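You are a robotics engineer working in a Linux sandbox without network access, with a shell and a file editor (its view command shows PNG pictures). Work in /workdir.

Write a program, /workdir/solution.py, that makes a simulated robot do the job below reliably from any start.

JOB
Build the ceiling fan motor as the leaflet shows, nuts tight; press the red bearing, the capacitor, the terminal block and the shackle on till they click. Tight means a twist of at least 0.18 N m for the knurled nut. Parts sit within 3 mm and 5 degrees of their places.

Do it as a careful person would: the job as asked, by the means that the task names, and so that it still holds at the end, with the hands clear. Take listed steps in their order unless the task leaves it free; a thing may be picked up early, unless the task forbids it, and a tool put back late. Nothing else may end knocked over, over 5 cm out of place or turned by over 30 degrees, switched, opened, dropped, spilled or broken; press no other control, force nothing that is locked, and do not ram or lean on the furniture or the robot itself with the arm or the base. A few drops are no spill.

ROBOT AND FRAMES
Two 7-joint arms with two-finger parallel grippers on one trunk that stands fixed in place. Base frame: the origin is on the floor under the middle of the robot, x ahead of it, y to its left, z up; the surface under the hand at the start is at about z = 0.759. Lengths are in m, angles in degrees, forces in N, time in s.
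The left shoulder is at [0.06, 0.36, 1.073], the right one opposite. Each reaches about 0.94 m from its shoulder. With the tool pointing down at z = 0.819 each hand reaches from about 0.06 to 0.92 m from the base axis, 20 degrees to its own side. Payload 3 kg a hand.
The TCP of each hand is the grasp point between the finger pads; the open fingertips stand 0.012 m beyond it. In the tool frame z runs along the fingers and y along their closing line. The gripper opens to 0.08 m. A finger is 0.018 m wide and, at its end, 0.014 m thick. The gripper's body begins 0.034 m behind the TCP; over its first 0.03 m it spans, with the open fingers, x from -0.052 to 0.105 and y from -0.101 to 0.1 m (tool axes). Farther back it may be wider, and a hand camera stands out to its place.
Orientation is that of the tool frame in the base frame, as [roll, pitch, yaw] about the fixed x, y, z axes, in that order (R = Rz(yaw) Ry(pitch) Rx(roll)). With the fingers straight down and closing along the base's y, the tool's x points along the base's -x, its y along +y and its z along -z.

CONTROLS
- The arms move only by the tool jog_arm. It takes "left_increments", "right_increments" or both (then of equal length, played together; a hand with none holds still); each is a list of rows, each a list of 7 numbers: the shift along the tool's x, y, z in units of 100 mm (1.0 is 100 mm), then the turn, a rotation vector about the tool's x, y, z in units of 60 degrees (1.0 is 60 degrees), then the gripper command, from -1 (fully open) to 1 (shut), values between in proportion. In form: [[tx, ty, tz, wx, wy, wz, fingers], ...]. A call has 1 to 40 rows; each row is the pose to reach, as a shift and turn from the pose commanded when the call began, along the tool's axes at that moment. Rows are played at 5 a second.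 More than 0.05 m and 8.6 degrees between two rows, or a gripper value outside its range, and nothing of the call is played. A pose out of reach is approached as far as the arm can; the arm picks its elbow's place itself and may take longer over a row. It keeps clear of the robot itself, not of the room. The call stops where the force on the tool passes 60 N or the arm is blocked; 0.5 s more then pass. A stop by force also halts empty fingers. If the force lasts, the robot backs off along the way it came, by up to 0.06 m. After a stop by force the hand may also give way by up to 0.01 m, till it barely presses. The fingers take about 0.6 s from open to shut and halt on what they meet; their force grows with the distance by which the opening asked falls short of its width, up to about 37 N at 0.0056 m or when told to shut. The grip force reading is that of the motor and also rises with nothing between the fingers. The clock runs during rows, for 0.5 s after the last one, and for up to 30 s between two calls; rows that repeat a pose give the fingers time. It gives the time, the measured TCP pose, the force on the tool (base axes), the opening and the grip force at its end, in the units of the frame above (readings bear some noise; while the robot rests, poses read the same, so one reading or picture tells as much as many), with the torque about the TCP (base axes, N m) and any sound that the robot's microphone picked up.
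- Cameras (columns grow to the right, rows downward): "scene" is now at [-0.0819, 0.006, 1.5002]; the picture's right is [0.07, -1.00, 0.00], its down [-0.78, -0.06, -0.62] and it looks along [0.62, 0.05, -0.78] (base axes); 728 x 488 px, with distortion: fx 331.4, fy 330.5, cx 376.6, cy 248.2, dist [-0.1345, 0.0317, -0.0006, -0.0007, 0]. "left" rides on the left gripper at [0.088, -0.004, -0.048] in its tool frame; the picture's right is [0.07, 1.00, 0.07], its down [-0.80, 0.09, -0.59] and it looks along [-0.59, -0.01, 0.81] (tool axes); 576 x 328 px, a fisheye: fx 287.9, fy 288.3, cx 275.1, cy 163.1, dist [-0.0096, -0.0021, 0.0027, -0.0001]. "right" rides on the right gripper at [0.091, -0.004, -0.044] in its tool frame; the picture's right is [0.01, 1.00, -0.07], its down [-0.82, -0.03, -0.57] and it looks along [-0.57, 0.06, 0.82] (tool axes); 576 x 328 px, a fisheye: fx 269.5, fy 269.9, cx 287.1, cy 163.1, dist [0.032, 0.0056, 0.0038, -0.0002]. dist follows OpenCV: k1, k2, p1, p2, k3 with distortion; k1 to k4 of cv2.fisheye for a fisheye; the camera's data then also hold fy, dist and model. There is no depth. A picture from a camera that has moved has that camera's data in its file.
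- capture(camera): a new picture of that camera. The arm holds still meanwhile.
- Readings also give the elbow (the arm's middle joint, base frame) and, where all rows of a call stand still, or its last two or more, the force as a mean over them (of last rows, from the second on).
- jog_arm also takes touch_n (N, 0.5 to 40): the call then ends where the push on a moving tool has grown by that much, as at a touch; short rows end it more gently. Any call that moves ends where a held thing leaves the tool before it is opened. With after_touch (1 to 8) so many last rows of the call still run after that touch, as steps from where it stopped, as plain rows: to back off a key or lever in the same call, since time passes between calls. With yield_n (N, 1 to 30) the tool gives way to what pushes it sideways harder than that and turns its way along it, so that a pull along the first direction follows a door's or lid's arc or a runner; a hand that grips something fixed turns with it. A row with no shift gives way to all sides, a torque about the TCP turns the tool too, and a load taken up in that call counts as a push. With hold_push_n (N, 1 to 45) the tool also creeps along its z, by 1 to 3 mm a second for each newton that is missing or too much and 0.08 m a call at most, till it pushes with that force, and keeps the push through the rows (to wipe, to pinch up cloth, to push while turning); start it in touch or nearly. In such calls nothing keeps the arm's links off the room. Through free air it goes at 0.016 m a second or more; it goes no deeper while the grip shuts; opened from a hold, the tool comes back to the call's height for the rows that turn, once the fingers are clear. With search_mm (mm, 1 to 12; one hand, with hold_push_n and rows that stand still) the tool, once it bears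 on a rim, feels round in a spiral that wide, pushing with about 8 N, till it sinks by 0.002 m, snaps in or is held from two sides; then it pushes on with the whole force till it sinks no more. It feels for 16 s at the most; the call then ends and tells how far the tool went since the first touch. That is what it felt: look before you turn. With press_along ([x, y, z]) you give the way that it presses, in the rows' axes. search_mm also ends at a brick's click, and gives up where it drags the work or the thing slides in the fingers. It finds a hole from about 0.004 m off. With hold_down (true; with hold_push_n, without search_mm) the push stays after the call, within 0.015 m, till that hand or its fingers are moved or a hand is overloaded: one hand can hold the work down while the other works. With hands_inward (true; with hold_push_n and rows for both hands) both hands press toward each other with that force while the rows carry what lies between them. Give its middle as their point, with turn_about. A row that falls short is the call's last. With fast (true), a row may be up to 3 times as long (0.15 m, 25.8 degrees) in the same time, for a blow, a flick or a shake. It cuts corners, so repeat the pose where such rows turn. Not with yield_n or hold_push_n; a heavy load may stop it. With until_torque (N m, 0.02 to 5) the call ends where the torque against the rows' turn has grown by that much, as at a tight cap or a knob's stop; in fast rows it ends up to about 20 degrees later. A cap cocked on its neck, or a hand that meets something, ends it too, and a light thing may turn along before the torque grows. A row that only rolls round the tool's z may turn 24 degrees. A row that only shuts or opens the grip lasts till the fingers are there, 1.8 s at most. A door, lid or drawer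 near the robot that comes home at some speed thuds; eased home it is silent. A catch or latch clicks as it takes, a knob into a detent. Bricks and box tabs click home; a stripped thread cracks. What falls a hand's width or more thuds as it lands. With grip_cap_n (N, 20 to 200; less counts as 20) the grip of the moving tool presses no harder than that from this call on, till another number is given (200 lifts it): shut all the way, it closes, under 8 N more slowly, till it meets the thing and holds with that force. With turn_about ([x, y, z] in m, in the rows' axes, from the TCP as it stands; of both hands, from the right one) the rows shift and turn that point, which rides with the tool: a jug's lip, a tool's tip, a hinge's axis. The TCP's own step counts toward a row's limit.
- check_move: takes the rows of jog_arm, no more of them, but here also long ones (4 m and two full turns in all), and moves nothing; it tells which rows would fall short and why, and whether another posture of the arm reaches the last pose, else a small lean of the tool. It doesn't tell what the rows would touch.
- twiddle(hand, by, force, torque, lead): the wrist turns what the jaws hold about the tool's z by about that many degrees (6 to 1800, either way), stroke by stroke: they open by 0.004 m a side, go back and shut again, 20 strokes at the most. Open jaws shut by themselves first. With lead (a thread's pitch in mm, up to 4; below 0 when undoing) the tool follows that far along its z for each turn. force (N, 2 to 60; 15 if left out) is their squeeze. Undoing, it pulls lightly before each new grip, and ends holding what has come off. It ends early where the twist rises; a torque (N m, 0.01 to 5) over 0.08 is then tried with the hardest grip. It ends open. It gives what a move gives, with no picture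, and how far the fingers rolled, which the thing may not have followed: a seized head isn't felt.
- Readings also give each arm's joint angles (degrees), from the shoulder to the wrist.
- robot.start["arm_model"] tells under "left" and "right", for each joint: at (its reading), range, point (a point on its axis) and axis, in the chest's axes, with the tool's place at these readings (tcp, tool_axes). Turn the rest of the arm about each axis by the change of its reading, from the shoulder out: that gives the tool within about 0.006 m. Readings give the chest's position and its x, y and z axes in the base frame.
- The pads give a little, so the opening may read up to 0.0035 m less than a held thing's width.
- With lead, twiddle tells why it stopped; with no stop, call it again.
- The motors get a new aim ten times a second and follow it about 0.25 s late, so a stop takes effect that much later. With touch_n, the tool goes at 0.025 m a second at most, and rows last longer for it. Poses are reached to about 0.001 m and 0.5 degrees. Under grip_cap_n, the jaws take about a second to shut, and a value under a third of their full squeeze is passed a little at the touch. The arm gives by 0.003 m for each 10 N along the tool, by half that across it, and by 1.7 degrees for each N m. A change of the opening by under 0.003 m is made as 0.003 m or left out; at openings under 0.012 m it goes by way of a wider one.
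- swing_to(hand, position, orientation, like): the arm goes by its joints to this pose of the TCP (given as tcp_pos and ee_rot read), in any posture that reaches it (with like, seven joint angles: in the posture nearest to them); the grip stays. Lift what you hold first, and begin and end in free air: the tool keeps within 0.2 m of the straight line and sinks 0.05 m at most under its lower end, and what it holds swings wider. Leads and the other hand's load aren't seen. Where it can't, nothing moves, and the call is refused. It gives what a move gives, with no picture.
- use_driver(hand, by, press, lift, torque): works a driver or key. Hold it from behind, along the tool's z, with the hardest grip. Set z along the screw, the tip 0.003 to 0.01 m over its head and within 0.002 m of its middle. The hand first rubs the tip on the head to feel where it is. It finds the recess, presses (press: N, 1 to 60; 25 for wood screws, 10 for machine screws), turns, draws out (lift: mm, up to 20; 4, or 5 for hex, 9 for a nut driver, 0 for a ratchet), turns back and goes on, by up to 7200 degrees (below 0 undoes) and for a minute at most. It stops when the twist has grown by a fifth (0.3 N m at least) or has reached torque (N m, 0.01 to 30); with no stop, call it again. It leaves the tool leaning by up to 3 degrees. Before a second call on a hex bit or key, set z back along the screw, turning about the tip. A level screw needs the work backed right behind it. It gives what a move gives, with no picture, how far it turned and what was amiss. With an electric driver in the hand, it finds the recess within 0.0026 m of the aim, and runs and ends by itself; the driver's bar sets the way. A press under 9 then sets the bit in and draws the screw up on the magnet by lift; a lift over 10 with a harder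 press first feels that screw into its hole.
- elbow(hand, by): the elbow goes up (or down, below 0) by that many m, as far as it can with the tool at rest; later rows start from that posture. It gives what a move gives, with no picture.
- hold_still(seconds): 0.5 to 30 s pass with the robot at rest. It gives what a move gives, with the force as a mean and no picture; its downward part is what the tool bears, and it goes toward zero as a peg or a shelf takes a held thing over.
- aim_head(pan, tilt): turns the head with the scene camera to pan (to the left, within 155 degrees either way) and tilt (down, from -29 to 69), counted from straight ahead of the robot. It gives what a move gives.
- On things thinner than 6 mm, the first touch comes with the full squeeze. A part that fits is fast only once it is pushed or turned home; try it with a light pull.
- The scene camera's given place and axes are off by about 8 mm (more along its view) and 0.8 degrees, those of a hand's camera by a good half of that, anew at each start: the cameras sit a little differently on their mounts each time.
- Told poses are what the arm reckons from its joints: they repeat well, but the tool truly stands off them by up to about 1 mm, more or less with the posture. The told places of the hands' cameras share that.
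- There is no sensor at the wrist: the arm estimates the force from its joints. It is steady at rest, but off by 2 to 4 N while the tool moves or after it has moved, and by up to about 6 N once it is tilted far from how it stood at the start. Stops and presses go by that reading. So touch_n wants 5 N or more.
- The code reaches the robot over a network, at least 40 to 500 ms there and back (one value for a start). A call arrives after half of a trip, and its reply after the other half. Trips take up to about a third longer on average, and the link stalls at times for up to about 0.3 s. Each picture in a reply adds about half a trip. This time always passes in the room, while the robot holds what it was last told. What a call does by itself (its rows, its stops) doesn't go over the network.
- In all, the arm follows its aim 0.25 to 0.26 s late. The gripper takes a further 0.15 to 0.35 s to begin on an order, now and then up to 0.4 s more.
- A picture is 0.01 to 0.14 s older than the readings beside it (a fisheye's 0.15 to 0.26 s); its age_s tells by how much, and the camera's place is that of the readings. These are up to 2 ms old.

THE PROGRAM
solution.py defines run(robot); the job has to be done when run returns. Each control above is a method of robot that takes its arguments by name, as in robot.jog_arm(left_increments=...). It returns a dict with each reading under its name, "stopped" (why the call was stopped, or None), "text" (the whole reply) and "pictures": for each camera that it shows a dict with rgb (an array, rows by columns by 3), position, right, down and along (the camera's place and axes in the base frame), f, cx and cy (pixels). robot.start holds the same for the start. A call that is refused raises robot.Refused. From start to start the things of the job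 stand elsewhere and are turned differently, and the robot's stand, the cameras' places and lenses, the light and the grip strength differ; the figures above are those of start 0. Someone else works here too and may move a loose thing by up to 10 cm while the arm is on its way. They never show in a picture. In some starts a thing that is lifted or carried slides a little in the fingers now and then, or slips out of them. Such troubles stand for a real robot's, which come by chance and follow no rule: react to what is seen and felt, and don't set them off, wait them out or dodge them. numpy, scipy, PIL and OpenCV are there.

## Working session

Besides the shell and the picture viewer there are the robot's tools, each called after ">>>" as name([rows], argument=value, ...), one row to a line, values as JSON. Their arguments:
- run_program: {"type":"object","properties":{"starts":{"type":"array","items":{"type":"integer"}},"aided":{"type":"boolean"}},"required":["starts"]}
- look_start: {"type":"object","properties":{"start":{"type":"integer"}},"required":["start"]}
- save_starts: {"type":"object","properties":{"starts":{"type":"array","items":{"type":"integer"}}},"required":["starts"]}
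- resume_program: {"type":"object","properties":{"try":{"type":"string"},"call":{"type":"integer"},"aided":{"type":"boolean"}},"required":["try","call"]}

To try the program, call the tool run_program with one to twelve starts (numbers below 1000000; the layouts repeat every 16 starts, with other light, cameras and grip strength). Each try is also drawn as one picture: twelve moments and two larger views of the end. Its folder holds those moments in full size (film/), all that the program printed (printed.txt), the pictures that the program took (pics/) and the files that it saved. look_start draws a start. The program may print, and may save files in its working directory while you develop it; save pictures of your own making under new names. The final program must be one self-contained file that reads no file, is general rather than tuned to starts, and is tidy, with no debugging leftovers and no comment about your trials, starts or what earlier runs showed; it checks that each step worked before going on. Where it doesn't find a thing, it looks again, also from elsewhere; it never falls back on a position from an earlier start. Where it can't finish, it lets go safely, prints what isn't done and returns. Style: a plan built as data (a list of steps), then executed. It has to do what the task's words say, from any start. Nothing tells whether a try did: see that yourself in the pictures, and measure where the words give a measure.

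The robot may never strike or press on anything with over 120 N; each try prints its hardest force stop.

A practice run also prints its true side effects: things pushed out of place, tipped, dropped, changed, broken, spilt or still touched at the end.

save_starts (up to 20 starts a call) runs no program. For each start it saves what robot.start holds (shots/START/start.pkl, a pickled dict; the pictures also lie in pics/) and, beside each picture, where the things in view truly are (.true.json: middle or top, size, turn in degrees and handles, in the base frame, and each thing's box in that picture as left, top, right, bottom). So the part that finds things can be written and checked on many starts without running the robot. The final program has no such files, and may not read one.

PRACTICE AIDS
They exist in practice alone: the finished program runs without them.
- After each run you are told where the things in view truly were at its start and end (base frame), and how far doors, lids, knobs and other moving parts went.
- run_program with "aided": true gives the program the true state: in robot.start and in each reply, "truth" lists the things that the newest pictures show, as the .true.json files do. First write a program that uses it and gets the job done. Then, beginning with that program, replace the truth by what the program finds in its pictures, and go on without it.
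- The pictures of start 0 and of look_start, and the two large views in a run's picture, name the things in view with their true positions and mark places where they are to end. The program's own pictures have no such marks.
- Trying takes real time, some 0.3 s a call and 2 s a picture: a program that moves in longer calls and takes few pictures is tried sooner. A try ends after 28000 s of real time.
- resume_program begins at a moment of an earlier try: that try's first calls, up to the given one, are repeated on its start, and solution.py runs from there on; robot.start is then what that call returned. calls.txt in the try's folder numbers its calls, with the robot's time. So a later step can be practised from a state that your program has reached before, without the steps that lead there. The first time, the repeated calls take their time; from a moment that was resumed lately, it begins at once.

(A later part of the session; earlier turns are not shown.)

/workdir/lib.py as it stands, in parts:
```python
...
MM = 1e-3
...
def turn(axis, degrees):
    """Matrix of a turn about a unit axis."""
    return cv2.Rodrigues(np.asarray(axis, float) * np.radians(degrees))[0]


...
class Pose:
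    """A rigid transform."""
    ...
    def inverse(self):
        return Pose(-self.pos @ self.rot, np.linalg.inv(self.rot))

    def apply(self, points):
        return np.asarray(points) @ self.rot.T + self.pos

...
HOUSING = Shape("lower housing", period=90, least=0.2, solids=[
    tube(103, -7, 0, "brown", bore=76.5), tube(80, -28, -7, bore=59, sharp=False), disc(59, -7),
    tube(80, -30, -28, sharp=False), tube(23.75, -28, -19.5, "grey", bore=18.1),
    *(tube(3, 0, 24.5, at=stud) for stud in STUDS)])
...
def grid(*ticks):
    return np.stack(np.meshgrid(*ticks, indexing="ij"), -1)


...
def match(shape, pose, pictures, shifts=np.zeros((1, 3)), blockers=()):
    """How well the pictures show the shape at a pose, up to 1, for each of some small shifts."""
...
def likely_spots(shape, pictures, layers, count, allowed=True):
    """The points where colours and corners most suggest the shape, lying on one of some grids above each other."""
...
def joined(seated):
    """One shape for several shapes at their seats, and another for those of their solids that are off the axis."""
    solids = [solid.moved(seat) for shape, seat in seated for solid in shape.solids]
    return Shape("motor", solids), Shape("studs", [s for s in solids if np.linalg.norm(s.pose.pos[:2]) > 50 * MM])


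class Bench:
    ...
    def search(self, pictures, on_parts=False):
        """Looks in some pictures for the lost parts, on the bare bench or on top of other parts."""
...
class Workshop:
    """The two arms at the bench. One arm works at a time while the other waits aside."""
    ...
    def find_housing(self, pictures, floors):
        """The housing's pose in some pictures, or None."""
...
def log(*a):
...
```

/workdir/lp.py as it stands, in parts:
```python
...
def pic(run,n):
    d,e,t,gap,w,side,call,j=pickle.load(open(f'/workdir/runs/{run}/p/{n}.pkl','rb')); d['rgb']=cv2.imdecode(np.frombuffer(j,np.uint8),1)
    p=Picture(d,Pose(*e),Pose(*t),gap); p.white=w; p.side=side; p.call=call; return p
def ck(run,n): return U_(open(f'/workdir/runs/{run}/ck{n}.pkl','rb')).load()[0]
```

```bash
cd /workdir && cat src/d_vision.py src/f_bench.py; cat lp.py pv.py
```

```text
# ------------------------------------------------------------------------- finding parts

FREE, LEVEL, SLIDE, SHIFT = (0, 1, 2, 3, 4, 5), (0, 1, 2, 5), (0, 1, 5), (0, 1, 2)  # of 3 shifts and 3 turns
COARSE, FINE = (5, 4, 3, 2, 2, 1.5), (2, 1.5, 1.5)  # how far edges are sought in each round, in pixels


def grid(*ticks):
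    return np.stack(np.meshgrid(*ticks, indexing="ij"), -1)


def lattice(*ticks):
    """All combinations of some ticks, one in each row."""
    return grid(*ticks).reshape(-1, len(ticks))


def edge_match(picture, pixels, normals):
    """How clearly the picture has an edge with that normal at each pixel, up to 1."""
    grain = sample(picture.grain, pixels)
    nx, ny = normals[..., 0], normals[..., 1]
    return grain[..., 0] * (nx * nx - ny * ny) + grain[..., 1] * 2 * nx * ny


def match(shape, pose, pictures, shifts=np.zeros((1, 3)), blockers=()):
    """How well the pictures show the shape at a pose, up to 1, for each of some small shifts."""
    total, weight = np.zeros(len(shifts)), 0.0
    middle = pose.apply(shape.middle)
    for picture in pictures:
        edges, patches = shape.seen_from(pose.local(picture.pose.pos))
        groups = [thinned(edges, max(140, len(edges) // 3)), *(thinned(p, 24) for p in patches.values())]
        seen = picture.sees(pose.apply(np.vstack([g[:, :3] for g in groups])), blockers)
        seen = np.split(seen, np.cumsum([len(g) for g in groups])[:-1])
        share = seen[0].mean()
        if share < 0.2:
            continue
        edges, *points = (g[s] for g, s in zip(groups, seen))
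        slide = (picture.project(middle + shifts) - picture.project(middle))[:, None]
        pixels, normals = picture.edge_pixels(pose.apply(edges[:, :3]), edges[:, 3:] @ pose.rot.T)
        outline = edge_match(picture, pixels + slide, normals).mean(1)
        tints = [picture.likeness(colour, picture.project(pose.apply(p)) + slide).mean(1)
                 for colour, p in zip(patches, points) if len(p)]
        total += share * np.maximum(outline, 0) * (0.2 + 0.8 * np.mean(np.sqrt(tints), axis=0) ** 2 if tints else 0.5)
        weight += share
    return total / max(weight, 0.4 + 0.25 * len(pictures))


def ranked_matches(shape, poses, pictures, shifts, blockers=()):
    """Each pose at its best shift, with its score before it; the best first."""
    scores = [match(shape, pose, pictures, shifts, blockers) for pose in poses]
    finds = [(s.max(), pose.shifted(shifts[s.argmax()])) for s, pose in zip(scores, poses)]
    return sorted(finds, key=lambda find: -find[0])


def best_match(shape, poses, pictures, shifts=np.zeros((1, 3)), blockers=()):
    return ranked_matches(shape, poses, pictures, shifts, blockers)[0]


def find_edges(picture, pixels, normals, reach):
    """How far along each normal the nearest clear edge lies, in pixels, and how much it counts."""
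    steps = np.arange(-np.ceil(2 * reach) - 1, np.ceil(2 * reach) + 2) / 2
    slopes = sample(picture.slopes, pixels[:, None] + normals[:, None] * steps[:, None])
    nx, ny = normals[:, :1], normals[:, 1:]
    power = np.maximum(slopes[..., 0] * nx * nx + slopes[..., 1] * ny * ny + 2 * slopes[..., 2] * nx * ny, 0)
    clarity = (power / (slopes[..., 0] + slopes[..., 1] + 1))[:, 1:-1] ** 2
    before, here, after = (np.sqrt(power[:, k:len(steps) - 2 + k]) for k in range(3))
    peaks = (here >= before) & (here > after)
    best = np.arange(len(pixels)), np.argmax(peaks * clarity * here ** 0.3 * np.exp(-(steps[1:-1] / reach) ** 2), 1)
    between = (before - after)[best] / np.minimum((before - 2 * here + after)[best], -1e-6) / 4
    return steps[1:-1][best[1]] + np.clip(between, -0.25, 0.25), (peaks * clarity)[best]


def fit(shape, pose, pictures, freedom=FREE, reaches=COARSE, blockers=()):
    """The pose nearby at which the shape's edges lie best on those in the pictures."""
    freedom = list(freedom)
    for reach in reaches:
        middle, rows, misses, weights = pose.apply(shape.middle), [], [], []
        for picture in pictures:
            edges = shape.seen_from(pose.local(picture.pose.pos))[0]
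            edges = edges[picture.sees(pose.apply(edges[:, :3]), blockers)]
            if len(edges) < 8:
                continue
            points = pose.apply(edges[:, :3])
            pixels, normals = picture.edge_pixels(points, edges[:, 3:] @ pose.rot.T)
            miss, weight = find_edges(picture, pixels, normals, reach)
            moved = picture.project(points[:, None] + MM * np.eye(3)) - pixels[:, None]
            pull = (moved * normals[:, None]).sum(2)
            rows.append(np.c_[pull, np.cross(points - middle, pull) / shape.radius])
            misses.append(miss)
            weights.append(weight)
        if not rows:
            break
        rows, misses, weights = np.vstack(rows)[:, freedom], np.concatenate(misses), np.concatenate(weights)
        step = np.zeros(6)
        for _ in range(4):
            weighted = rows.T * weights / (1 + ((misses - rows @ step[freedom]) / (0.35 * reach)) ** 2)
            step[freedom] = np.linalg.solve(weighted @ rows + 0.3 * np.eye(len(freedom)), weighted @ misses)
        rot = cv2.Rodrigues(step[3:] * MM / shape.radius)[0] @ pose.rot
        pose = Pose(middle + step[:3] * MM - rot @ shape.middle, rot)
    return pose


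# ------------------------------------------------------------------------- the bench

# The bench and what is fixed to it: x range, y range and top, in millimetres of the bench frame.
TABLE, BOARD, RAISED = -51, -42, -34
FURNITURE = {
    "right board": ((-125, 210), (-465, -120), BOARD),
    "left board": ((-130, 125), (115, 460), BOARD),
    "stand": ((-100, 100), (-100, 100), BOARD),
    "machine bed": ((135, 600), (-35, 700), 0),
    "spare stator": ((150, 600), (-35, 130), 25),
    "winding head": ((230, 600), (200, 450), 220),
    "machine": ((340, 600), (-110, 700), 250),
    "leaflet": ((280, 600), (-540, -110), 220),
}
WALL = -601
BENCH_TOP = ((-166, 270), (-600, 600))

# The parts to be fitted, the easiest to tell apart first.
KIT = [COVER, ROTOR, CARRIER, STATOR, BLUE_BEARING, RED_BEARING, BLOCK, CAPACITOR, *4 * [NUT], COLLAR, SHACKLE,
       SPACER, *4 * [WASHER]]


@dataclass(eq=False)
class Part:
    """A thing on the bench. Its pose is None while it is lost or in a hand.

    seat: once it is fitted, where it belongs in the housing's frame.
    """
    shape: Shape
    pose: Pose = None
    seat: Pose = None
    last_seen: np.ndarray = None

    @property
    def middle(self):
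        return self.pose.apply(self.shape.middle)

    def lose(self, where):
        self.pose, self.last_seen = None, where


class Relief:
    """The heights of the bench and of some parts on it, on a millimetre grid."""
    CORNER, SIZE = np.array([-500, -800]), np.array([1100, 1600])

    def __init__(self, frame, parts, floor=TABLE):
        self.frame = frame
        self.heights = np.full(self.SIZE, floor, np.float32)
        self.taken = np.zeros(self.SIZE, np.uint8)
        for xs, ys, top in FURNITURE.values():
            self.heights[slice(*xs - self.CORNER[0]), slice(*ys - self.CORNER[1])] = max(top, floor)
        for part in parts:
            cells, z = self.cells(part.pose.apply(part.shape.fine_skin))
            np.maximum.at(self.heights.ravel(), cells, np.float32(z))
            self.taken.flat[cells] = part.shape in (HOUSING, *KIT)
        self._grown = {}

    def cells(self, points):
        """Flat grid indices and heights of base-frame points."""
        local = self.frame.local(points) / MM
        index = np.clip(np.rint(local[..., :2]).astype(int) - self.CORNER, 0, self.SIZE - 1)
        return index[..., 0] * self.SIZE[1] + index[..., 1], local[..., 2]

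    def depth(self, points, margin=1):
        """How far each point lies under the tallest thing within margin millimetres of it."""
        if margin not in self._grown:
            ticks = np.arange(-margin, margin + 1)
            self._grown[margin] = cv2.dilate(self.heights, np.uint8(np.hypot(ticks, ticks[:, None]) < margin + 0.5))
        cells, z = self.cells(points)
        return (self._grown[margin].ravel()[cells] - z) * MM

    def covered(self, points):
        """Which points lie over a part."""
        taken = cv2.morphologyEx(self.taken, cv2.MORPH_CLOSE, cv2.getStructuringElement(cv2.MORPH_ELLIPSE, (17, 17)))
        return taken.ravel()[self.cells(points)[0]] > 0

    def vacant(self, points):
        """Which points lie over the bare bench, clear of every part."""
        return ~self.covered(points) & (self.heights.ravel()[self.cells(points)[0]] < RAISED + 2)


@lru_cache(maxsize=2)
def joined(seated):
    """One shape for several shapes at their seats, and another for those of their solids that are off the axis."""
    solids = [solid.moved(seat) for shape, seat in seated for solid in shape.solids]
    return Shape("motor", solids), Shape("studs", [s for s in solids if np.linalg.norm(s.pose.pos[:2]) > 50 * MM])


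class Bench:
    """What is known of the bench and of the things on it."""

    def __init__(self, frame):
        self.frame = frame
        self.housing = Part(HOUSING, frame, seat=Pose())
        self.parts = [self.housing] + [Part(shape) for shape in KIT]
        self.floors = frame.pos[2] + np.array([TABLE, BOARD, RAISED]) * MM

    def known(self, without=None):
        return [part for part in self.parts if part.pose and part is not without]

    def lost(self, without=None):
        return [part for part in self.parts if not part.pose and part is not without]

    def fitted(self, shape=None):
        return [part for part in self.parts if part.seat and shape in (None, part.shape)]

    def relief(self, without=None):
        return Relief(self.frame, self.known(without))

    def airspace(self, without=None):
        """The relief, raised everywhere to the height of the tallest lost part."""
        floor = max([TABLE] + [BOARD + part.shape.height / MM for part in self.lost(without)])
        return Relief(self.frame, self.known(without), floor)

    def wall_gap(self, points):
        return self.frame.local(points)[..., 1].min(-1) - WALL * MM

    def blockers(self, point, without=None):
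        """The solids of the parts round a point."""
        near = [p for p in self.known(without) if np.linalg.norm(p.middle - point) < p.shape.radius + 70 * MM]
        return [solid.moved(part.pose) for part in near for solid in part.shape.body]

    def has_room(self, shape, pose):
        """Whether a part could be there: over the bench, and not inside another part."""
        middle, skin = pose.apply(shape.middle), pose.apply(thinned(shape.skin, 200))
        inside = np.any([solid.distance(skin) < -0.7 * MM for solid in self.blockers(middle)], axis=0)
        over = all(low < value < high for value, (low, high) in zip(self.frame.local(middle) / MM, BENCH_TOP))
        twin = any(part.shape is shape and np.linalg.norm(part.middle - middle) < 8 * MM for part in self.known())
        return over and not twin and inside.mean() < 0.04

    def search(self, pictures, on_parts=False):
        """Looks in some pictures for the lost parts, on the bare bench or on top of other parts."""
        (x0, x1), (y0, y1) = BENCH_TOP
        cells = self.frame.apply(grid(np.arange(x0, x1, 2), np.arange(y0, y1, 2), [TABLE])[:, :, 0] * MM)
        for shape in dict.fromkeys(part.shape for part in self.lost()):
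            lost, relief = [part for part in self.lost() if part.shape is shape], self.relief()
            region = Relief.covered if on_parts else Relief.vacant
            rises = [relief.depth(cells, 3)[..., None]] if on_parts else [0, (BOARD - TABLE) * MM]
            spots = likely_spots(shape, pictures, [cells + rise * Z for rise in rises], len(lost) + 5 + 3 * on_parts,
                                 region(relief, cells))
            tops = [spot[2] + relief.depth(spot, 3) + np.array([-8, -4, 0, 4]) * MM for spot in spots]
            finds = [recognise(shape, spot, pictures, top if on_parts else self.floors, self.blockers(spot))
                     for spot, top in zip(spots, tops)]
            FINDS[shape.name] = finds  # DEV
            for score, pose in sorted(finds, key=lambda find: -find[0]):
                fits_in = self.has_room(shape, pose) and region(relief, pose.apply(shape.middle))
                if lost and score > shape.least and fits_in:
                    lost.pop().pose = pose
                    relief = self.relief()
                    log("found", shape.name, pose.apply(shape.middle), "tilt", pose.tilt, [round(float(f[0]), 2) for f in finds])  # DEV

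    def add_props(self):
        """Notes the sticks and the stand under the parts that still lie on theirs."""
        for part in self.known():
            raised = part.shape is STATOR or part.pose.pos[2] > self.floors[1:].mean()
            if part.shape in PROPS and raised and part.pose.tilt < 10:
                self.parts.append(Part(PROPS[part.shape], Pose(part.pose.pos, self.frame.rot)))

    def take_stock(self, pictures):
        """Counts those loose parts as lost whose places the pictures show to be empty."""
        ticks = np.arange(-4, 5) * MM
        for part in self.known():
            if part.seat or part.shape not in KIT:
                continue
            skin, blockers = part.pose.apply(thinned(part.shape.skin, 60)), self.blockers(part.middle, part)
            witnesses = [p for p in pictures
                         if np.linalg.norm(p.pose.pos - part.middle) < 0.3 and p.sees(skin, blockers).mean() > 0.85]
            scores = [match(part.shape, part.pose, [p], lattice(ticks, ticks, [0]), blockers).max() for p in witnesses]
            if scores and max(scores) < 0.6 * part.shape.least:
                log("missing", part.shape.name, scores)  # DEV
                part.lose(part.middle)

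    def track_motor(self, pictures, guide=HOUSING, reach=0):
        """Follows the housing, which stands loose, and then the fitted part that guides the next one.

        reach: how much farther than usual to look for it, in millimetres.
        """
        rigid = [part for part in self.fitted() if part.shape.radius > 60 * MM or part.shape in (WASHER, NUT)]
        (motor, studs), before = joined(tuple((part.shape, part.seat) for part in rigid)), self.housing.pose
        hiding = [solid.moved(part.pose) for part in self.known() for solid in part.shape.body
                  if part not in rigid and np.linalg.norm(part.middle - before.pos) < 0.13]
        wide, near = np.arange(-reach, reach + 1, 24) * MM, np.arange(-12, 13) * MM
        score, pose = best_match(motor, [before.shifted(shift) for shift in lattice(wide, wide, [0])], pictures,
                                 lattice(near, near, [0]), hiding)
        if score < HOUSING.least:
            log("motor not seen", score)  # DEV
            return False
        pose = fit(motor, pose, pictures, SLIDE[:2], COARSE, hiding)
        yaws, bulk = np.arange(-6, 6.1, 0.5), [*hiding, *(s.moved(pose) for s in motor.body if s not in studs.solids)]
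        scores = [match(studs, pose.turned(turn(Z, yaw)), pictures, blockers=bulk)[0] - 0.01 * abs(yaw) for yaw in yaws]
        change = fit(motor, pose.turned(turn(Z, yaws[np.argmax(scores)])), pictures, SLIDE, FINE, hiding) @ before.inverse()
        for part in self.fitted():
            part.pose = change @ part.pose
        log("motor", score, max(scores), self.housing.pose.pos, self.housing.pose.yaw)  # DEV
        self.track_carrier(pictures)
        for part in self.fitted(guide) if guide not in (HOUSING, CARRIER) else ():
            before = part.pose  # DEV
            part.pose = fit(guide, part.pose, pictures, SLIDE, FINE, self.blockers(part.middle, part))
            log("  guide", guide.name, part.pose.pos - before.pos, part.pose.yaw - before.yaw)  # DEV
        return True

    def track_carrier(self, pictures):
        """Follows the carrier, which swings and rocks on the shaft, with the parts on it."""
        riders = [part for part in self.fitted() if part.shape in (CARRIER, BLOCK, CAPACITOR)]
        if not riders:
            return
        loaded, hub = joined(tuple((part.shape, part.seat) for part in riders))[0], riders[0].seat.apply(CARRIER.middle)
        hiding = [solid.moved(part.pose) for part in self.fitted() if part not in riders for solid in part.shape.body]

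        def swung(pose, yaws, leans):
            return [(pose @ Pose().turned(turn(Z, yaw) @ turn(X, lean), about=hub))
                    .shifted(COLLAR.radius * np.radians(abs(lean)) * Z) for yaw in yaws for lean in leans]

        ticks = np.arange(-2, 3) * MM
        pose = best_match(loaded, swung(self.housing.pose, range(-180, 180, 5), [0]), pictures, lattice([0], [0], ticks))[1]
        yaws = pose.yaw - self.housing.pose.yaw + np.arange(-5, 6)
        score, pose = best_match(loaded, swung(self.housing.pose, yaws, (-3, 0, 3)), pictures,
                                 lattice(ticks, ticks, ticks) / 2, hiding)
        pose = fit(loaded, pose, pictures, SLIDE, FINE, hiding)
        for part in riders:
            part.pose = pose @ part.seat
        log("  carrier", score, pose.apply(hub) - self.housing.pose.apply(hub), "yaw", pose.yaw - self.housing.pose.yaw, "lean", pose.rot[2, 1] * 57.3, truth(CARRIER, riders[0].pose))  # DEV

    def free_spot(self, part):
        """A point on a board with much room round it, not far from a part."""
        relief = self.relief(without=part)
        room = cv2.distanceTransform(np.uint8(relief.heights == BOARD), cv2.DIST_L2, 3)[::5, ::5] * MM
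        spots = self.frame.apply((grid(*map(np.arange, room.shape), [0])[:, :, 0] * 5 + (*Relief.CORNER, BOARD)) * MM)
        merit = (np.minimum(room, part.shape.radius + 50 * MM) - 0.05 * np.linalg.norm(spots - part.middle, axis=2)
                 - 0.2 * np.abs(spots[..., 0] - 0.5) - (room < part.shape.radius / 2))
        return spots.reshape(-1, 3)[merit.argmax()]


from dat import *
def pic(run,n):
    d,e,t,gap,w,side,call,j=pickle.load(open(f'/workdir/runs/{run}/p/{n}.pkl','rb')); d['rgb']=cv2.imdecode(np.frombuffer(j,np.uint8),1)
    p=Picture(d,Pose(*e),Pose(*t),gap); p.white=w; p.side=side; p.call=call; return p
def ck(run,n): return U_(open(f'/workdir/runs/{run}/ck{n}.pkl','rb')).load()[0]
# pv.py run cols n1 n2 ...   whole pictures
from lp import *
import sys
sheet([cv2.putText(pic(sys.argv[1],int(n)).rgb.copy(),n,(5,20),0,.6,(255,255,0),1) for n in sys.argv[3:]],int(sys.argv[2]))
```

```bash
cd /workdir && cat src/e_arm.py; for s in 21 28 29; do tail -5 runs/038_start$s/calls.txt | cut -c1-330; done
```

```text
# ------------------------------------------------------------------------- arms

DOWN = np.diag([-1.0, 1.0, -1.0])  # fingers down, the camera on the robot's side
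WIDEST = 80 * MM
FINGERTIP = 12 * MM  # beyond the TCP
HALF_PAD = 9 * MM
HAND = [box((-18, 18), (-100, 100), (-40, -32.5)), box((-22, 26), (-103, 103), (-110, -40)),
        box((-54, -22), (-19, 19), (-83, -42)), tube(52, -270, -108)]


class Kinematics:
    """Forward and inverse kinematics of one arm, with its elbow kept upright."""
    FOLDED = 0.228  # the wrist stays this far from the plumb line of the shoulder

    def __init__(self, model, chest):
        self.rest = np.array(model["at"])
        self.limits = np.array(model["range"])
        self.points = chest.apply(model["point"])
        self.axes = unit(np.array(model["axis"]) @ chest.rot.T)
        self.tool = chest @ Pose(model["tcp"], Rotation.from_matrix(np.transpose(model["tool_axes"])).as_matrix())
        self.shoulder = self.points[0]

    def forward(self, angles):
        """The tool's pose, and a point and the direction of each joint's axis."""
        moved, points, axes = Pose(), [], []
        for point, axis, change in zip(self.points, self.axes, angles - self.rest):
            points.append(moved.apply(point))
            axes.append(moved.rot @ axis)
            rot = turn(axis, change)
            moved = moved @ Pose(point - rot @ point, rot)
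        return moved @ self.tool, np.array(points), np.array(axes)

    def sweep(self, first, last):
        """The tool's poses on the way from one set of joint angles to another."""
        count = int(np.abs((last - first) * (4, 4, 4, 4, 2, 2, 1)).max() / 4) + 3
        return [self.forward(angles)[0] for angles in np.linspace(first, last, count)]

    def guess(self, goal):
        """Joint angles with the arm toward a pose and the tool turned as in it."""
        sense = np.sign(self.axes[0, 2])  # the two arms mirror each other
        angles = np.array([sense * heading(goal.pos - 0.2 * goal.axis - self.shoulder), 0, 0, 125, 0, 55, 0])
        axes = self.forward(angles)[2]
        angles[4] = turn_vector(turn_onto(axes[5], unit(np.cross(sense * axes[4], goal.axis)))) @ axes[4]
        angles[5] = angle_between(sense * axes[4], goal.axis)
        tool, _, axes = self.forward(angles)
        angles[6] = turn_vector(goal.rot @ tool.rot.T) @ axes[6]
        return angles

    def solve(self, goal, margin=10):
        """Joint angles for a tool pose, or None where it cannot be reached with ease."""
        angles, free = self.guess(goal), [0, 1, 3, 4, 5, 6]
        for _ in range(30):
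            tool, points, axes = self.forward(angles)
            error = np.r_[goal.pos - tool.pos, 0.2 * cv2.Rodrigues(goal.rot @ tool.rot.T)[0].ravel()]
            if np.linalg.norm(error) < 0.3 * MM:
                angles[6] = self.limits[6].mean() + wrap(angles[6] - self.limits[6].mean())
                room = np.delete(np.minimum(angles - self.limits[:, 0], self.limits[:, 1] - angles), 3)
                unfolded = np.linalg.norm((points[4] - self.shoulder)[:2]) - self.FOLDED
                easy = min(*room, angles[3] - 40, angles[5] - 5, unfolded / MM + 8) > margin
                return angles if easy else None
            jacobian = np.c_[np.cross(axes, tool.pos - points), 0.2 * axes][free].T
            step = np.degrees(np.linalg.solve(jacobian.T @ jacobian + 1e-5 * np.eye(6), jacobian.T @ error))
            angles[free] += step * min(1, 20 / np.abs(step).max())
        return None


class Arm:
    """One arm with its gripper and hand camera."""

    def __init__(self, robot, side):
        start = robot.start
        self.robot, self.side, self.rows_name = robot, side, f"{side}_increments"
        self.inward = 1 if side == "right" else -1
        chest = Pose(start["chest position"], np.transpose(start["chest axes"]))
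        self.kinematics = Kinematics(start["arm_model"][side], chest)
        self.mount_error, self.tints, self.heard = Pose(), [], ""
        self._read(start)
        self.aim, self.opening = self.pose, WIDEST
        self.told_mount = self.pose.inverse() @ self.look().told
        camera = box((-14, 14), (-14, 14), (-31, -3)).moved(self.told_mount)
        self.body = np.vstack([solid.surface(6 * MM) for solid in (*HAND, camera)])

    def _read(self, reply):
        def reading(name):
            return np.array(reply[f"{self.side}_{name}"], float)

        self.pose = Pose(reading("tcp_pos"), Rotation.from_euler("xyz", reading("ee_rot"), degrees=True).as_matrix())
        self.force, self.torque = reading("force"), reading("wrist_torque")
        self.gap, self.angles, self.elbow = float(reading("finger_gap")), reading("joint angles"), reading("elbow")
        self.stopped = reply["stopped"]
        self.heard += " ".join(line for line in reply["text"].splitlines() if "heard" in line)
        self.reply = reply  # DEV
        log_reply(self)  # DEV

    @property
    def mount(self):
        """The camera's pose in the tool frame."""
        return self.told_mount @ self.mount_error

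    def outline(self, gap):
        """Points all over the hand at an opening, in the tool frame."""
        return np.vstack([finger_points(gap), self.body])

    def strain(self, tool):
        """A cost that grows as a tool pose departs from the arm's easiest."""
        out = tool.pos - self.kinematics.shoulder
        easiest = Pose(rot=turn(Z, heading(out) + 20 * self.inward) @ DOWN)
        return (tool.offset(easiest)[1] / 70) ** 2 + 40 * max(0.0, np.linalg.norm(out[:2]) - 0.5)

    def look(self):
        data = self.robot.capture(camera=self.side)["pictures"][self.side]
        picture = Picture(data, self.mount_error, self.pose, self.gap)
        if self.gap > 0.9 * WIDEST or not self.tints:
            self.tints.append(picture.finger_tint)
        picture.white = np.median(self.tints, axis=0)
        log_picture(self, picture, data)  # DEV
        return picture

    def _rows(self, poses, openings):
        """As many of the poses as one call takes, as its rows."""
        rows = []
        for pose, opening in zip(poses[:40], openings):
            step = self.aim.inverse() @ pose
            swing = turn_vector(step.rot)
            if np.linalg.norm(swing) > 170:
                break
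            rows.append(np.r_[step.pos * 10, swing / 60, np.clip(1 - 2 * opening / WIDEST, -1, 1)].round(3).tolist())
        return rows

    def can_follow(self, poses):
        rows = self._rows(poses[::-1][::len(poses) // 20 + 1][::-1], itertools.repeat(self.opening))
        reply = self.robot.check_move(**{self.rows_name: rows})
        if "short" in reply["text"]: log("check_move", reply["text"])  # DEV
        return "short" not in reply["text"]

    def follow(self, poses, openings=None, **options):
        """Plays poses as rows, each with its opening if these are given; tells whether all were played."""
        openings = openings or [self.opening] * len(poses)
        while poses:
            rows = self._rows(poses, openings)
            self._read(self.robot.jog_arm(**{self.rows_name: rows}, **options))
            last, self.opening = np.array(rows[-1]), openings[len(rows) - 1]
            poses, openings = poses[len(rows):], openings[len(rows):]
            self.aim = self.aim @ Pose(last[:3] / 10, turn(last[3:6], 60))
            if self.stopped or not self.aim.near(self.pose, 22 * MM, 4):
                self.aim = self.pose.shifted(-0.3 * MM * self.force[2] * Z * (self.force[2] > 5))
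                return False
        return True

    def move(self, goal, stride=40 * MM, **options):
        """Goes straight to a pose."""
        return self.follow(line(self.aim, goal, stride) + [goal], **options)

    def settle(self, goal, within=0.35 * MM):
        """Goes to a pose in free air; since the arm ends a little differently each time, until it is that close."""
        self.move(goal, 10 * MM)
        for side in spokes(7)[3 * np.arange(7) % 7]:
            miss = self.pose.pos - goal.pos
            if np.linalg.norm(miss * (1, 1, 0.4)) < within:
                break
            self.aim = self.aim.shifted(0.5 * miss)
            self.follow([goal.shifted(1.5 * MM * side)] * 2 + [goal])

    def grip(self, opening):
        self.opening = opening
        self.follow([self.aim] * 2)

    def swing(self, goal, angles):
        """Goes to a pose by the joints, into the posture of those angles; tells whether it could."""
        euler = Rotation.from_matrix(goal.rot).as_euler("xyz", degrees=True)
        try:
            self._read(self.robot.swing_to(hand=self.side, position=goal.pos.tolist(),
                                           orientation=euler.tolist(), like=angles.tolist()))
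        except self.robot.Refused:
            log("NOTE", "swing refused", sys.exc_info()[1])  # DEV
            return False
        self.aim = self.pose
        if np.abs(self.angles - angles)[[1, 3, 4, 5, 6]].max() > 8 or not self.pose.near(goal, 2 * MM, 1): log("NOTE", "swing off", (self.angles - angles) * MM, self.pose.offset(goal))  # DEV
        if self.stopped:
            raise Trouble(f"the {self.side} arm was stopped ({self.stopped})")
        return True


@lru_cache(maxsize=64)
def finger_points(gap):
    return np.vstack([solid.surface(3 * MM) for solid in finger_solids(gap)])


def line(start, goal, stride, swing=7.5):
    """Evenly spaced poses from just after start to goal."""
    shift, spin = goal.pos - start.pos, turn_vector(goal.rot @ start.rot.T)
    count = int(max(1, np.ceil(np.linalg.norm(shift) / stride), np.ceil(np.linalg.norm(spin) / swing)))
    return [start.shifted(shift * k / count).turned(turn(spin, k / count)) for k in range(1, count + 1)]


def paced(path, stride):
    """Rows along a chain of poses, about a stride apart, that begin and end gently."""
    fine = [pose for a, b in zip(path, path[1:]) for pose in line(a, b, stride / 8, 1.0)]
    rows = [path[0]]
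    for k, (pose, following) in enumerate(zip(fine, fine[1:])):
        share = min(1.0, 0.3 + min(k, len(fine) - k) / 20)
        if not rows[-1].near(following, share * stride, share * 8):
            rows.append(pose)
    return rows[1:] + [path[-1]] * 2


86 108.8 s swing_to
87 109.8 s jog_arm
88 109.9 s capture
89 111.7 s jog_arm
90 112.7 s jog_arm
80 122.0 s swing_to
81 123.2 s jog_arm
82 123.5 s capture
83 125.3 s jog_arm
84 127.3 s jog_arm
74 113.6 s swing_to
75 114.8 s jog_arm
76 115.0 s capture
77 116.7 s jog_arm
78 117.9 s jog_arm
```

```bash
cd /workdir && cat > t40.py <<'E'
from lp import *
for run,ns in (('038_start21',range(19,27)),('038_start28',range(19,25)),('038_start29',range(18,24))):
    print(run)
    for n in ns:
        p=pic(run,n); print(n,p.side,(p.tool.pos*1000).round(),round(p.tool.yaw),round(p.tool.tilt))
E
python t40.py; python pv.py 038_start28 3 22 23 24; ls runs/038_start28
```

```text
038_start21
19 right [531. -56. 976.] -60 155
20 right [ 458. -224.  908.] -118 165
21 right [ 583. -271.  927.] -138 180
22 right [ 722. -171.  927.] -138 180
23 right [ 823. -281.  927.] -138 180
24 right [ 679. -365.  927.] -158 180
25 right [ 780. -476.  927.] -158 180
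26 right [ 881. -392.  909.] -158 165
038_start28
19 right [444.  12. 992.] -61 155
20 right [257.  46. 933.] 176 180
21 right [266. -73. 954.] -124 150
22 right [ 375. -204.  954.] -124 150
23 right [ 395. -191.  946.] 36 165
24 right [ 318. -113.  946.] 16 165
038_start29
18 right [436.  39. 991.] -104 155
19 right [271.  21. 965.] -167 180
20 right [311. -80. 946.] -127 150
21 right [ 426. -212.  949.] -127 165
22 right [ 394. -316.  947.] -147 150
23 right [ 348. -218.  938.] 13 165
calls.txt
film
film.png
log.txt
p
pics
printed.txt
solution.py
Run 036 (12 starts): 6 died in survey (4 GB shared by all programs -> keep RSS < 280 MB). Blue bearing friction can be >20 N (stuck 5 mm on shaft). Hard contact at 10 mm/s can spike to 60 N. Carrier lies on two sticks. Block at true yaw +95 did not click with 50 N (keyed?), at -90 it did. sec.sh run step = compact log.
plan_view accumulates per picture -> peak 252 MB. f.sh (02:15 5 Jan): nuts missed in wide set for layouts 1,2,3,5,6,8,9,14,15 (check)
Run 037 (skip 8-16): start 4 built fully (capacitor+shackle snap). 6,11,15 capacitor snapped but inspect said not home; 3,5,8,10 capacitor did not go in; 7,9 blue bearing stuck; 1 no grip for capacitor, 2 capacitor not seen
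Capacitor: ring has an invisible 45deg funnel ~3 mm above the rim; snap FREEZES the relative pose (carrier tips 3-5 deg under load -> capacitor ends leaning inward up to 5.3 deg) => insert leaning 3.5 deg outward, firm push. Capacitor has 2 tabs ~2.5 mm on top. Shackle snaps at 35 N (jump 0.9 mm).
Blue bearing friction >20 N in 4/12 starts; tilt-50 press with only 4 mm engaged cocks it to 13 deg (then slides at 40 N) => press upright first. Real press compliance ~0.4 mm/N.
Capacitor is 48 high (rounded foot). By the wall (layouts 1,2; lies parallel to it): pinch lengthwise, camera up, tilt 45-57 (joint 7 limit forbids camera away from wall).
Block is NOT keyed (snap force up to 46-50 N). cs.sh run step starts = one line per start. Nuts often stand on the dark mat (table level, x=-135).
```

View /workdir/v/a.png

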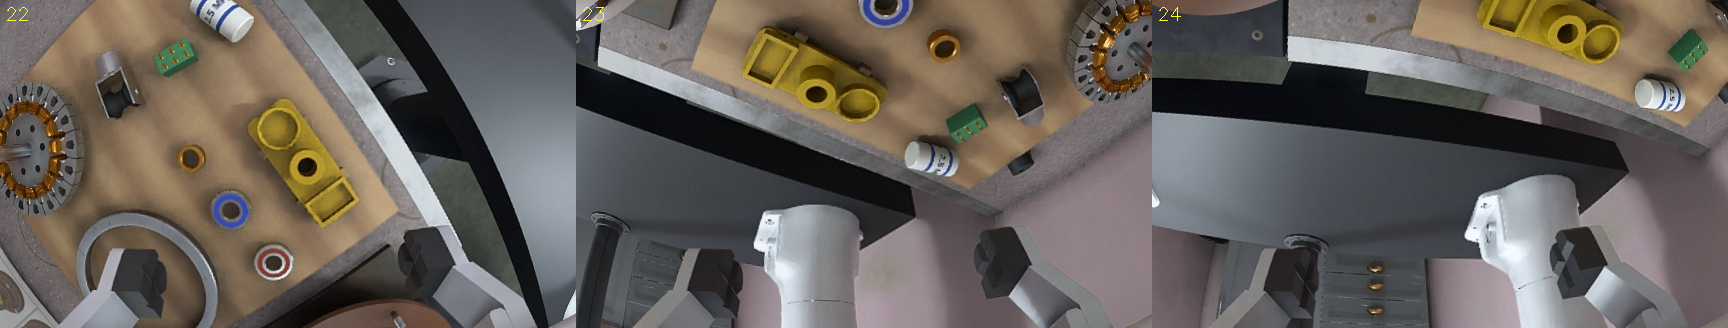

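```bash
cd /workdir && sed -n 95,214p src/b_model.py; cat src/b_parts.py
```

```text
def roller(radius, low, high, z, colour="", **traits):
    """A cylinder along x, given in millimetres."""
    solid = tube(radius, low, high, colour, **traits)
    solid.pose = Pose(z * MM * Z, turn(Y, 90)) @ solid.pose
    return solid


def disc(radius, z, colour="", **traits):
    """A round mark on a level face, given in millimetres."""
    return tube(radius, z, z, colour, paint=True, **traits)


def box(xs, ys, zs, colour="", **traits):
    """A box between bounds given in millimetres."""
    low, high = np.sort([xs, ys, zs], axis=1).T * MM
    return Solid(Pose((low + high) / 2), (high - low) / 2, colour=colour, **traits)


def thinned(points, most):
    """At most that many of the points, evenly drawn."""
    return points[np.unique((np.arange(most) * 0.618034 % 1 * len(points)).astype(int))] if len(points) > most else points


@dataclass(eq=False)
class Shape:
    """What a kind of part looks like. Its origin is under its middle, with z up as it is fitted.

    period: the turn about z after which it looks the same (0 if it is round).
    flips: whether it is the same upside down.
    sides: its other directions that may point up while it lies on the bench.
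    least: the lowest match with the pictures that counts as seeing it.
    """
    name: str
    solids: list
    period: float = 0.0
    flips: bool = False
    sides: tuple = ()
    least: float = 0.28

    @cached_property
    def body(self):
        return [s for s in self.solids if not s.paint]

    @cached_property
    def skin(self):
        return np.vstack([s.surface(max(4 * MM, s.half[0] / 10)) for s in self.body])

    @cached_property
    def fine_skin(self):
        return np.vstack([s.surface(1.5 * MM) for s in self.body])

    @cached_property
    def height(self):
        return self.skin[:, 2].max()

    @cached_property
    def radius(self):
        return np.linalg.norm(self.skin[:, :2], axis=1).max()

    @cached_property
    def middle(self):
        return self.height / 2 * Z

    @cached_property
    def landmark(self):
        """The middle of its main colour."""
        return next(iter(self.patches.values()))[:, 2].mean() * Z

    @cached_property
    def spins(self):
        """Turns about z that leave it looking the same."""
        return [Pose(rot=turn(Z, yaw)) for yaw in np.arange(0, 360, self.period or 10)]

    @cached_property
    def spacing(self):
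        return np.clip(self.radius / 14, 1.5 * MM, 4 * MM)

    @cached_property
    def sharp_edges(self):
        """Edge points and directions, without those that lie flush in a face or inside the body."""
        kept = []
        for solid in self.solids:
            if solid.sharp:
                points, tangents = solid.edges(self.spacing)
                across = unit(np.cross(tangents, [0.36, 0.48, 0.8]))
                probes = points + 0.2 * MM * np.tensordot(spokes(16)[:, :2], [across, np.cross(tangents, across)], 1)
                filled = np.any([s.distance(probes) < 0 for s in self.body], axis=0).mean(0)
                kept.append(np.c_[points, tangents][filled < (0.6 if solid.paint else 0.4)])
        return np.vstack(kept)

    @cached_property
    def patches(self):
        """Surface points by colour."""
        patches = {}
        for k, solid in enumerate(self.solids):
            if solid.colour:
                points = solid.surface(1.5 * self.spacing, inset=1.6 * MM)
                for other in self.body:
                    points = points[other.distance(points) > -0.1 * MM]
                for other in self.solids[k + 1:]:
                    points = points[other.distance(points) > 1 * MM]
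                patches[solid.colour] = np.vstack([patches.get(solid.colour, np.empty((0, 3))), points])
        return {colour: thinned(points, 90) for colour, points in patches.items()}

    def lying(self, rot, spot):
        """The pose with that orientation in which it rests on a level face, its landmark over spot."""
        return Pose(spot - np.array([*(rot @ self.landmark)[:2], (self.skin @ rot[2]).min()]), rot)

    def seen_from(self, eye):
        """The edges and the coloured points that are not hidden from eye by the part itself."""
        outlines = [np.hstack(s.outline(eye, self.spacing)) for s in self.body if s.round and s.sharp]
        groups = [np.vstack([self.sharp_edges, *outlines]), *self.patches.values()]
        points = np.vstack([g[:, :3] for g in groups])
        hidden = np.any([s.hides(points, eye) for s in self.body], axis=0)
        hidden = np.split(hidden, np.cumsum([len(g) for g in groups])[:-1])
        edges, *patches = (g[~h] for g, h in zip(groups, hidden))
        return edges, {c: p for c, p in zip(self.patches, patches) if len(p)}


# ------------------------------------------------------------------------- the parts

STUD_CIRCLE = 92.0
STUDS = [STUD_CIRCLE * np.array([x, y]) / np.sqrt(2) for x, y in ((1, -1), (-1, 1), (1, 1), (-1, -1))]


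def bearing(colour):
    seals = [disc(14.35, z, colour, bore=10.3) for z in (0, 10)]
    return Shape(f"{colour} bearing", [tube(17.5, 0, 10, bore=7.4), *seals], flips=True, sides=(X,), least=0.33)


HOUSING = Shape("lower housing", period=90, least=0.2, solids=[
    tube(103, -7, 0, "brown", bore=76.5), tube(80, -28, -7, bore=59, sharp=False), disc(59, -7),
    tube(80, -30, -28, sharp=False), tube(23.75, -28, -19.5, "grey", bore=18.1),
    *(tube(3, 0, 24.5, at=stud) for stud in STUDS)])
RED_BEARING, BLUE_BEARING = bearing("red"), bearing("blue")
ROTOR = Shape("rotor ring", [tube(76, 0, 16, bore=64.5), disc(76, 16, "grey", bore=64.5, sharp=False)], flips=True)
STATOR = Shape("stator", least=0.16, sides=(turn(Y, 17) @ Z,), solids=[
    tube(63, 17, 30.5), tube(46, 30.5, 34, "copper", bore=34.5), disc(33, 30.5, "grey", bore=12, sharp=False),
    tube(7, 0, 117.5), tube(5.7, 117.5, 119.5)])
SPACER = Shape("brass spacer", [tube(11.5, 0, 11, "yellow", bore=7.5)], flips=True, sides=(X,))
COVER = Shape("upper cover", period=90, solids=[
    tube(103, 0, 5.8, "brown", bore=76), disc(79, 5.8), disc(48, 20, "yellow", bore=47.5, sharp=False),
    *(tube(79 - rise, 5.8, 9 + rise, bore=8.3, sharp=False) for rise in (0, 3, 6, 9)),
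    tube(23, 22, 36.5, "brown", bore=8.3), tube(21.3, 18, 38, bore=8.3, sharp=False), disc(8.3, 38),
    *(disc(3.6, 5.8, at=stud) for stud in STUDS)])
WASHER = Shape("washer", [tube(9, 0, 2, "red", bore=3.5)], flips=True, least=0.23)
NUT = Shape("nut", sides=(X, -Z), solids=[
    tube(6.6, 0, 11.3), tube(12.6, 11.3, 23), *(disc(12.6, z, "grey", sharp=False) for z in (11.3, 23)),
    *(disc(3, z, "black") for z in (0, 23))])
COLLAR = Shape("collar", [tube(16, 0, 14, "black", bore=7.5)], flips=True, sides=(X,))
CARRIER = Shape("carrier", period=360, solids=[
    box((-53.7, 53.7), (-21, 21), (0, 4), "yellow"), tube(13.3, 4, 20.8, "yellow", bore=7.4),
    tube(17, 4, 10.2, "yellow", bore=14.1, at=(35.5, 0)),
    box((-49.8, -47), (-19.5, 19.5), (4, 10)), box((-27.8, -25), (-19.5, 19.5), (4, 10)),
    box((-47, -27.8), (-19.5, -16.5), (4, 10)), box((-47, -27.8), (16.5, 19.5), (4, 10))])
BLOCK = Shape("terminal block", period=180, sides=(X, Y, -Z), solids=[
    box((-8.8, 8.8), (-15.7, 15.7), (0, 17.7), "green"),
    *(disc(2.8, 17.7, "brass", at=(x, y), sharp=False) for x in (-4.5, 4.5) for y in (-10, 0, 10))])
CAPACITOR = Shape("capacitor", least=0.23, sides=(X, -Z), solids=[
    tube(13.5, 1.7, 48, "white"), *(tube(13.5, z, z + 3.2, "blue", paint=True) for z in (14.7, 36.9)),
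    tube(12, 0, 1.7, "white", sharp=False), disc(11.6, 48, "black")])
SHACKLE = Shape("shackle", period=180, sides=(Y, X, -Z), solids=[
    tube(12, 0, 20), box((-14.5, 14.5), (-12.5, 12.5), (20, 22.5)),
    box((-14.5, -12.5), (-12.5, 12.5), (22.5, 54)), box((12.5, 14.5), (-12.5, 12.5), (22.5, 54)),
    roller(8, -8, 8, 42, "black"), roller(12, -12, -8, 42, "black"), roller(12, 8, 12, 42, "black")])

# What some parts lie on at first, below their origins and in the bench's axes.
PROPS = {WASHER: Shape("stick", [box((-17, 17), (-2.5, 2.5), (-8, -0.5))]),
         CARRIER: Shape("sticks", [box((-25, 25), (22 * side, 32 * side), (-8, -0.5)) for side in (-1, 1)]),
         STATOR: Shape("stator stand", [tube(26, 0, 17, bore=9)])}


def finger_solids(gap):
    """Both fingers at an opening, in the tool frame."""
    inner = gap / 2 / MM
    links = (((-9, 9), (0, 14), (-6, 12)), ((-10, 10), (7, 20), (-15, -6)), ((-11, 11), (9, 26), (-34, -15)))
    return [box(xs, side * (inner + np.array(ys)), zs) for side in (-1, 1) for xs, ys, zs in links]
```

```bash
cd /workdir && cat > t41.py <<'E'
from lp import *
import sys,re
TR={16:-6,17:-2,18:4,19:3,21:0,22:5,23:-3,24:-1,25:-6,28:-1,29:3,30:6}
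for s in map(int,sys.argv[1:]):
    run=f'038_start{s}'
    L=[int(re.search(r' p(\d+) ',l).group(1)) for l in open(f'runs/{run}/log.txt') if ' housing ' in l][:5]
    if s==22: L=L[2:]
    ps=[pic(run,n) for n in range(L[1]+1,L[2]+1)]
    e=pic(run,L[2]+1); err=e.told.inverse()@e.pose
    for p in ps: p.pose=p.told@err
    c=ps[0].pose.apply(0.30*Z)
    floors=c[2]+np.arange(-46,-13,4)*MM
    cells = grid(np.arange(0.25, 0.8, 3 * MM), np.arange(-0.3, 0.3, 3 * MM), [np.mean(floors)])[:, :, 0]
    spots=likely_spots(HOUSING,ps,[cells],2)
    f=Workshop.find_housing(None,ps,floors)
    studs=joined(((HOUSING,Pose()),))[1]
    yaws=np.arange(-45,45,1.)
    sc=[match(studs,Pose(f.pos,turn(Z,y)),ps)[0] for y in yaws]
    sh=[match(HOUSING,Pose(f.pos,turn(Z,y)),ps)[0] for y in yaws]
    print(s,'true',TR[s],'found',round(f.yaw,1),(f.pos*1000).round(1),'spot',((spots[0]-f.pos)*1000).round(),'studs',yaws[np.argmax(sc)],np.round([max(sc),np.median(sc)],2),'whole',yaws[np.argmax(sh)],np.round([max(sh),np.median(sh)],2), 'ck', round(ck(run,1).bench.frame.yaw,1) if os.path.exists(f'runs/{run}/ck1.pkl') else '')
E
OMP_NUM_THREADS=1 python t41.py 16 17 18 19 21 22 > /tmp/a.txt & OMP_NUM_THREADS=1 python t41.py 23 24 25 28 29 30 > /tmp/b.txt; wait; cat /tmp/a.txt /tmp/b.txt
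```

```text
16 true -6 found -5.3 [475.5 -36.3 809.9] spot [-0.  0. -4.] studs -5.0 [0.21 0.  ] whole -5.0 [0.66 0.58] ck -5.3
17 true -2 found -21.5 [590.7  50.7 810.6] spot [-2.  0.  2.] studs -2.0 [0.18 0.  ] whole -2.0 [0.56 0.5 ] ck -1.7
18 true 4 found -11.8 [515.1  19.3 810.3] spot [-1.  2.  6.] studs 4.0 [0.19 0.  ] whole 4.0 [0.58 0.53] ck -11.7
19 true 3 found 39.0 [461.9   4.  803.2] spot [ 1.  2. -5.] studs 3.0 [0.18 0.  ] whole 3.0 [0.61 0.54] ck 12.4
21 true 0 found 34.0 [559.8 -70.4 801.8] spot [-1.  1.  1.] studs 0.0 [0.18 0.  ] whole 0.0 [0.57 0.51] ck 
22 true 5 found 0.2 [424.6  16.  816.1] spot [-1. -1.  2.] studs 5.0 [0.06 0.  ] whole 5.0 [0.37 0.35] ck 9.4
23 true -3 found 1.4 [449.8 -50.2 801.1] spot [ 1. -1. -3.] studs -2.0 [0.18 0.  ] whole -2.0 [0.6  0.53] ck -25.6
24 true -1 found 3.0 [436.5  61.4 805.5] spot [-0.  2. -2.] studs -1.0 [0.19 0.  ] whole -1.0 [0.66 0.58] ck -0.8
25 true -6 found 12.6 [505.2  -9.4 819. ] spot [-0.  0.  8.] studs -6.0 [0.21 0.  ] whole -6.0 [0.66 0.57] ck -24.2
28 true -1 found -0.9 [428.8  12.1 818.2] spot [ 1. -0. -1.] studs -1.0 [0.22 0.  ] whole -1.0 [0.67 0.59] ck 
29 true 3 found -27.1 [439.5  19.7 813.9] spot [-0.  1. -0.] studs 3.0 [0.17 0.  ] whole 3.0 [0.56 0.5 ] ck 
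30 true 6 found 38.4 [500.4  14.5 815.9] spot [-1.  1.  3.] studs 6.0 [0.19 0.  ] whole 6.0 [0.56 0.49] ck -3.3
```

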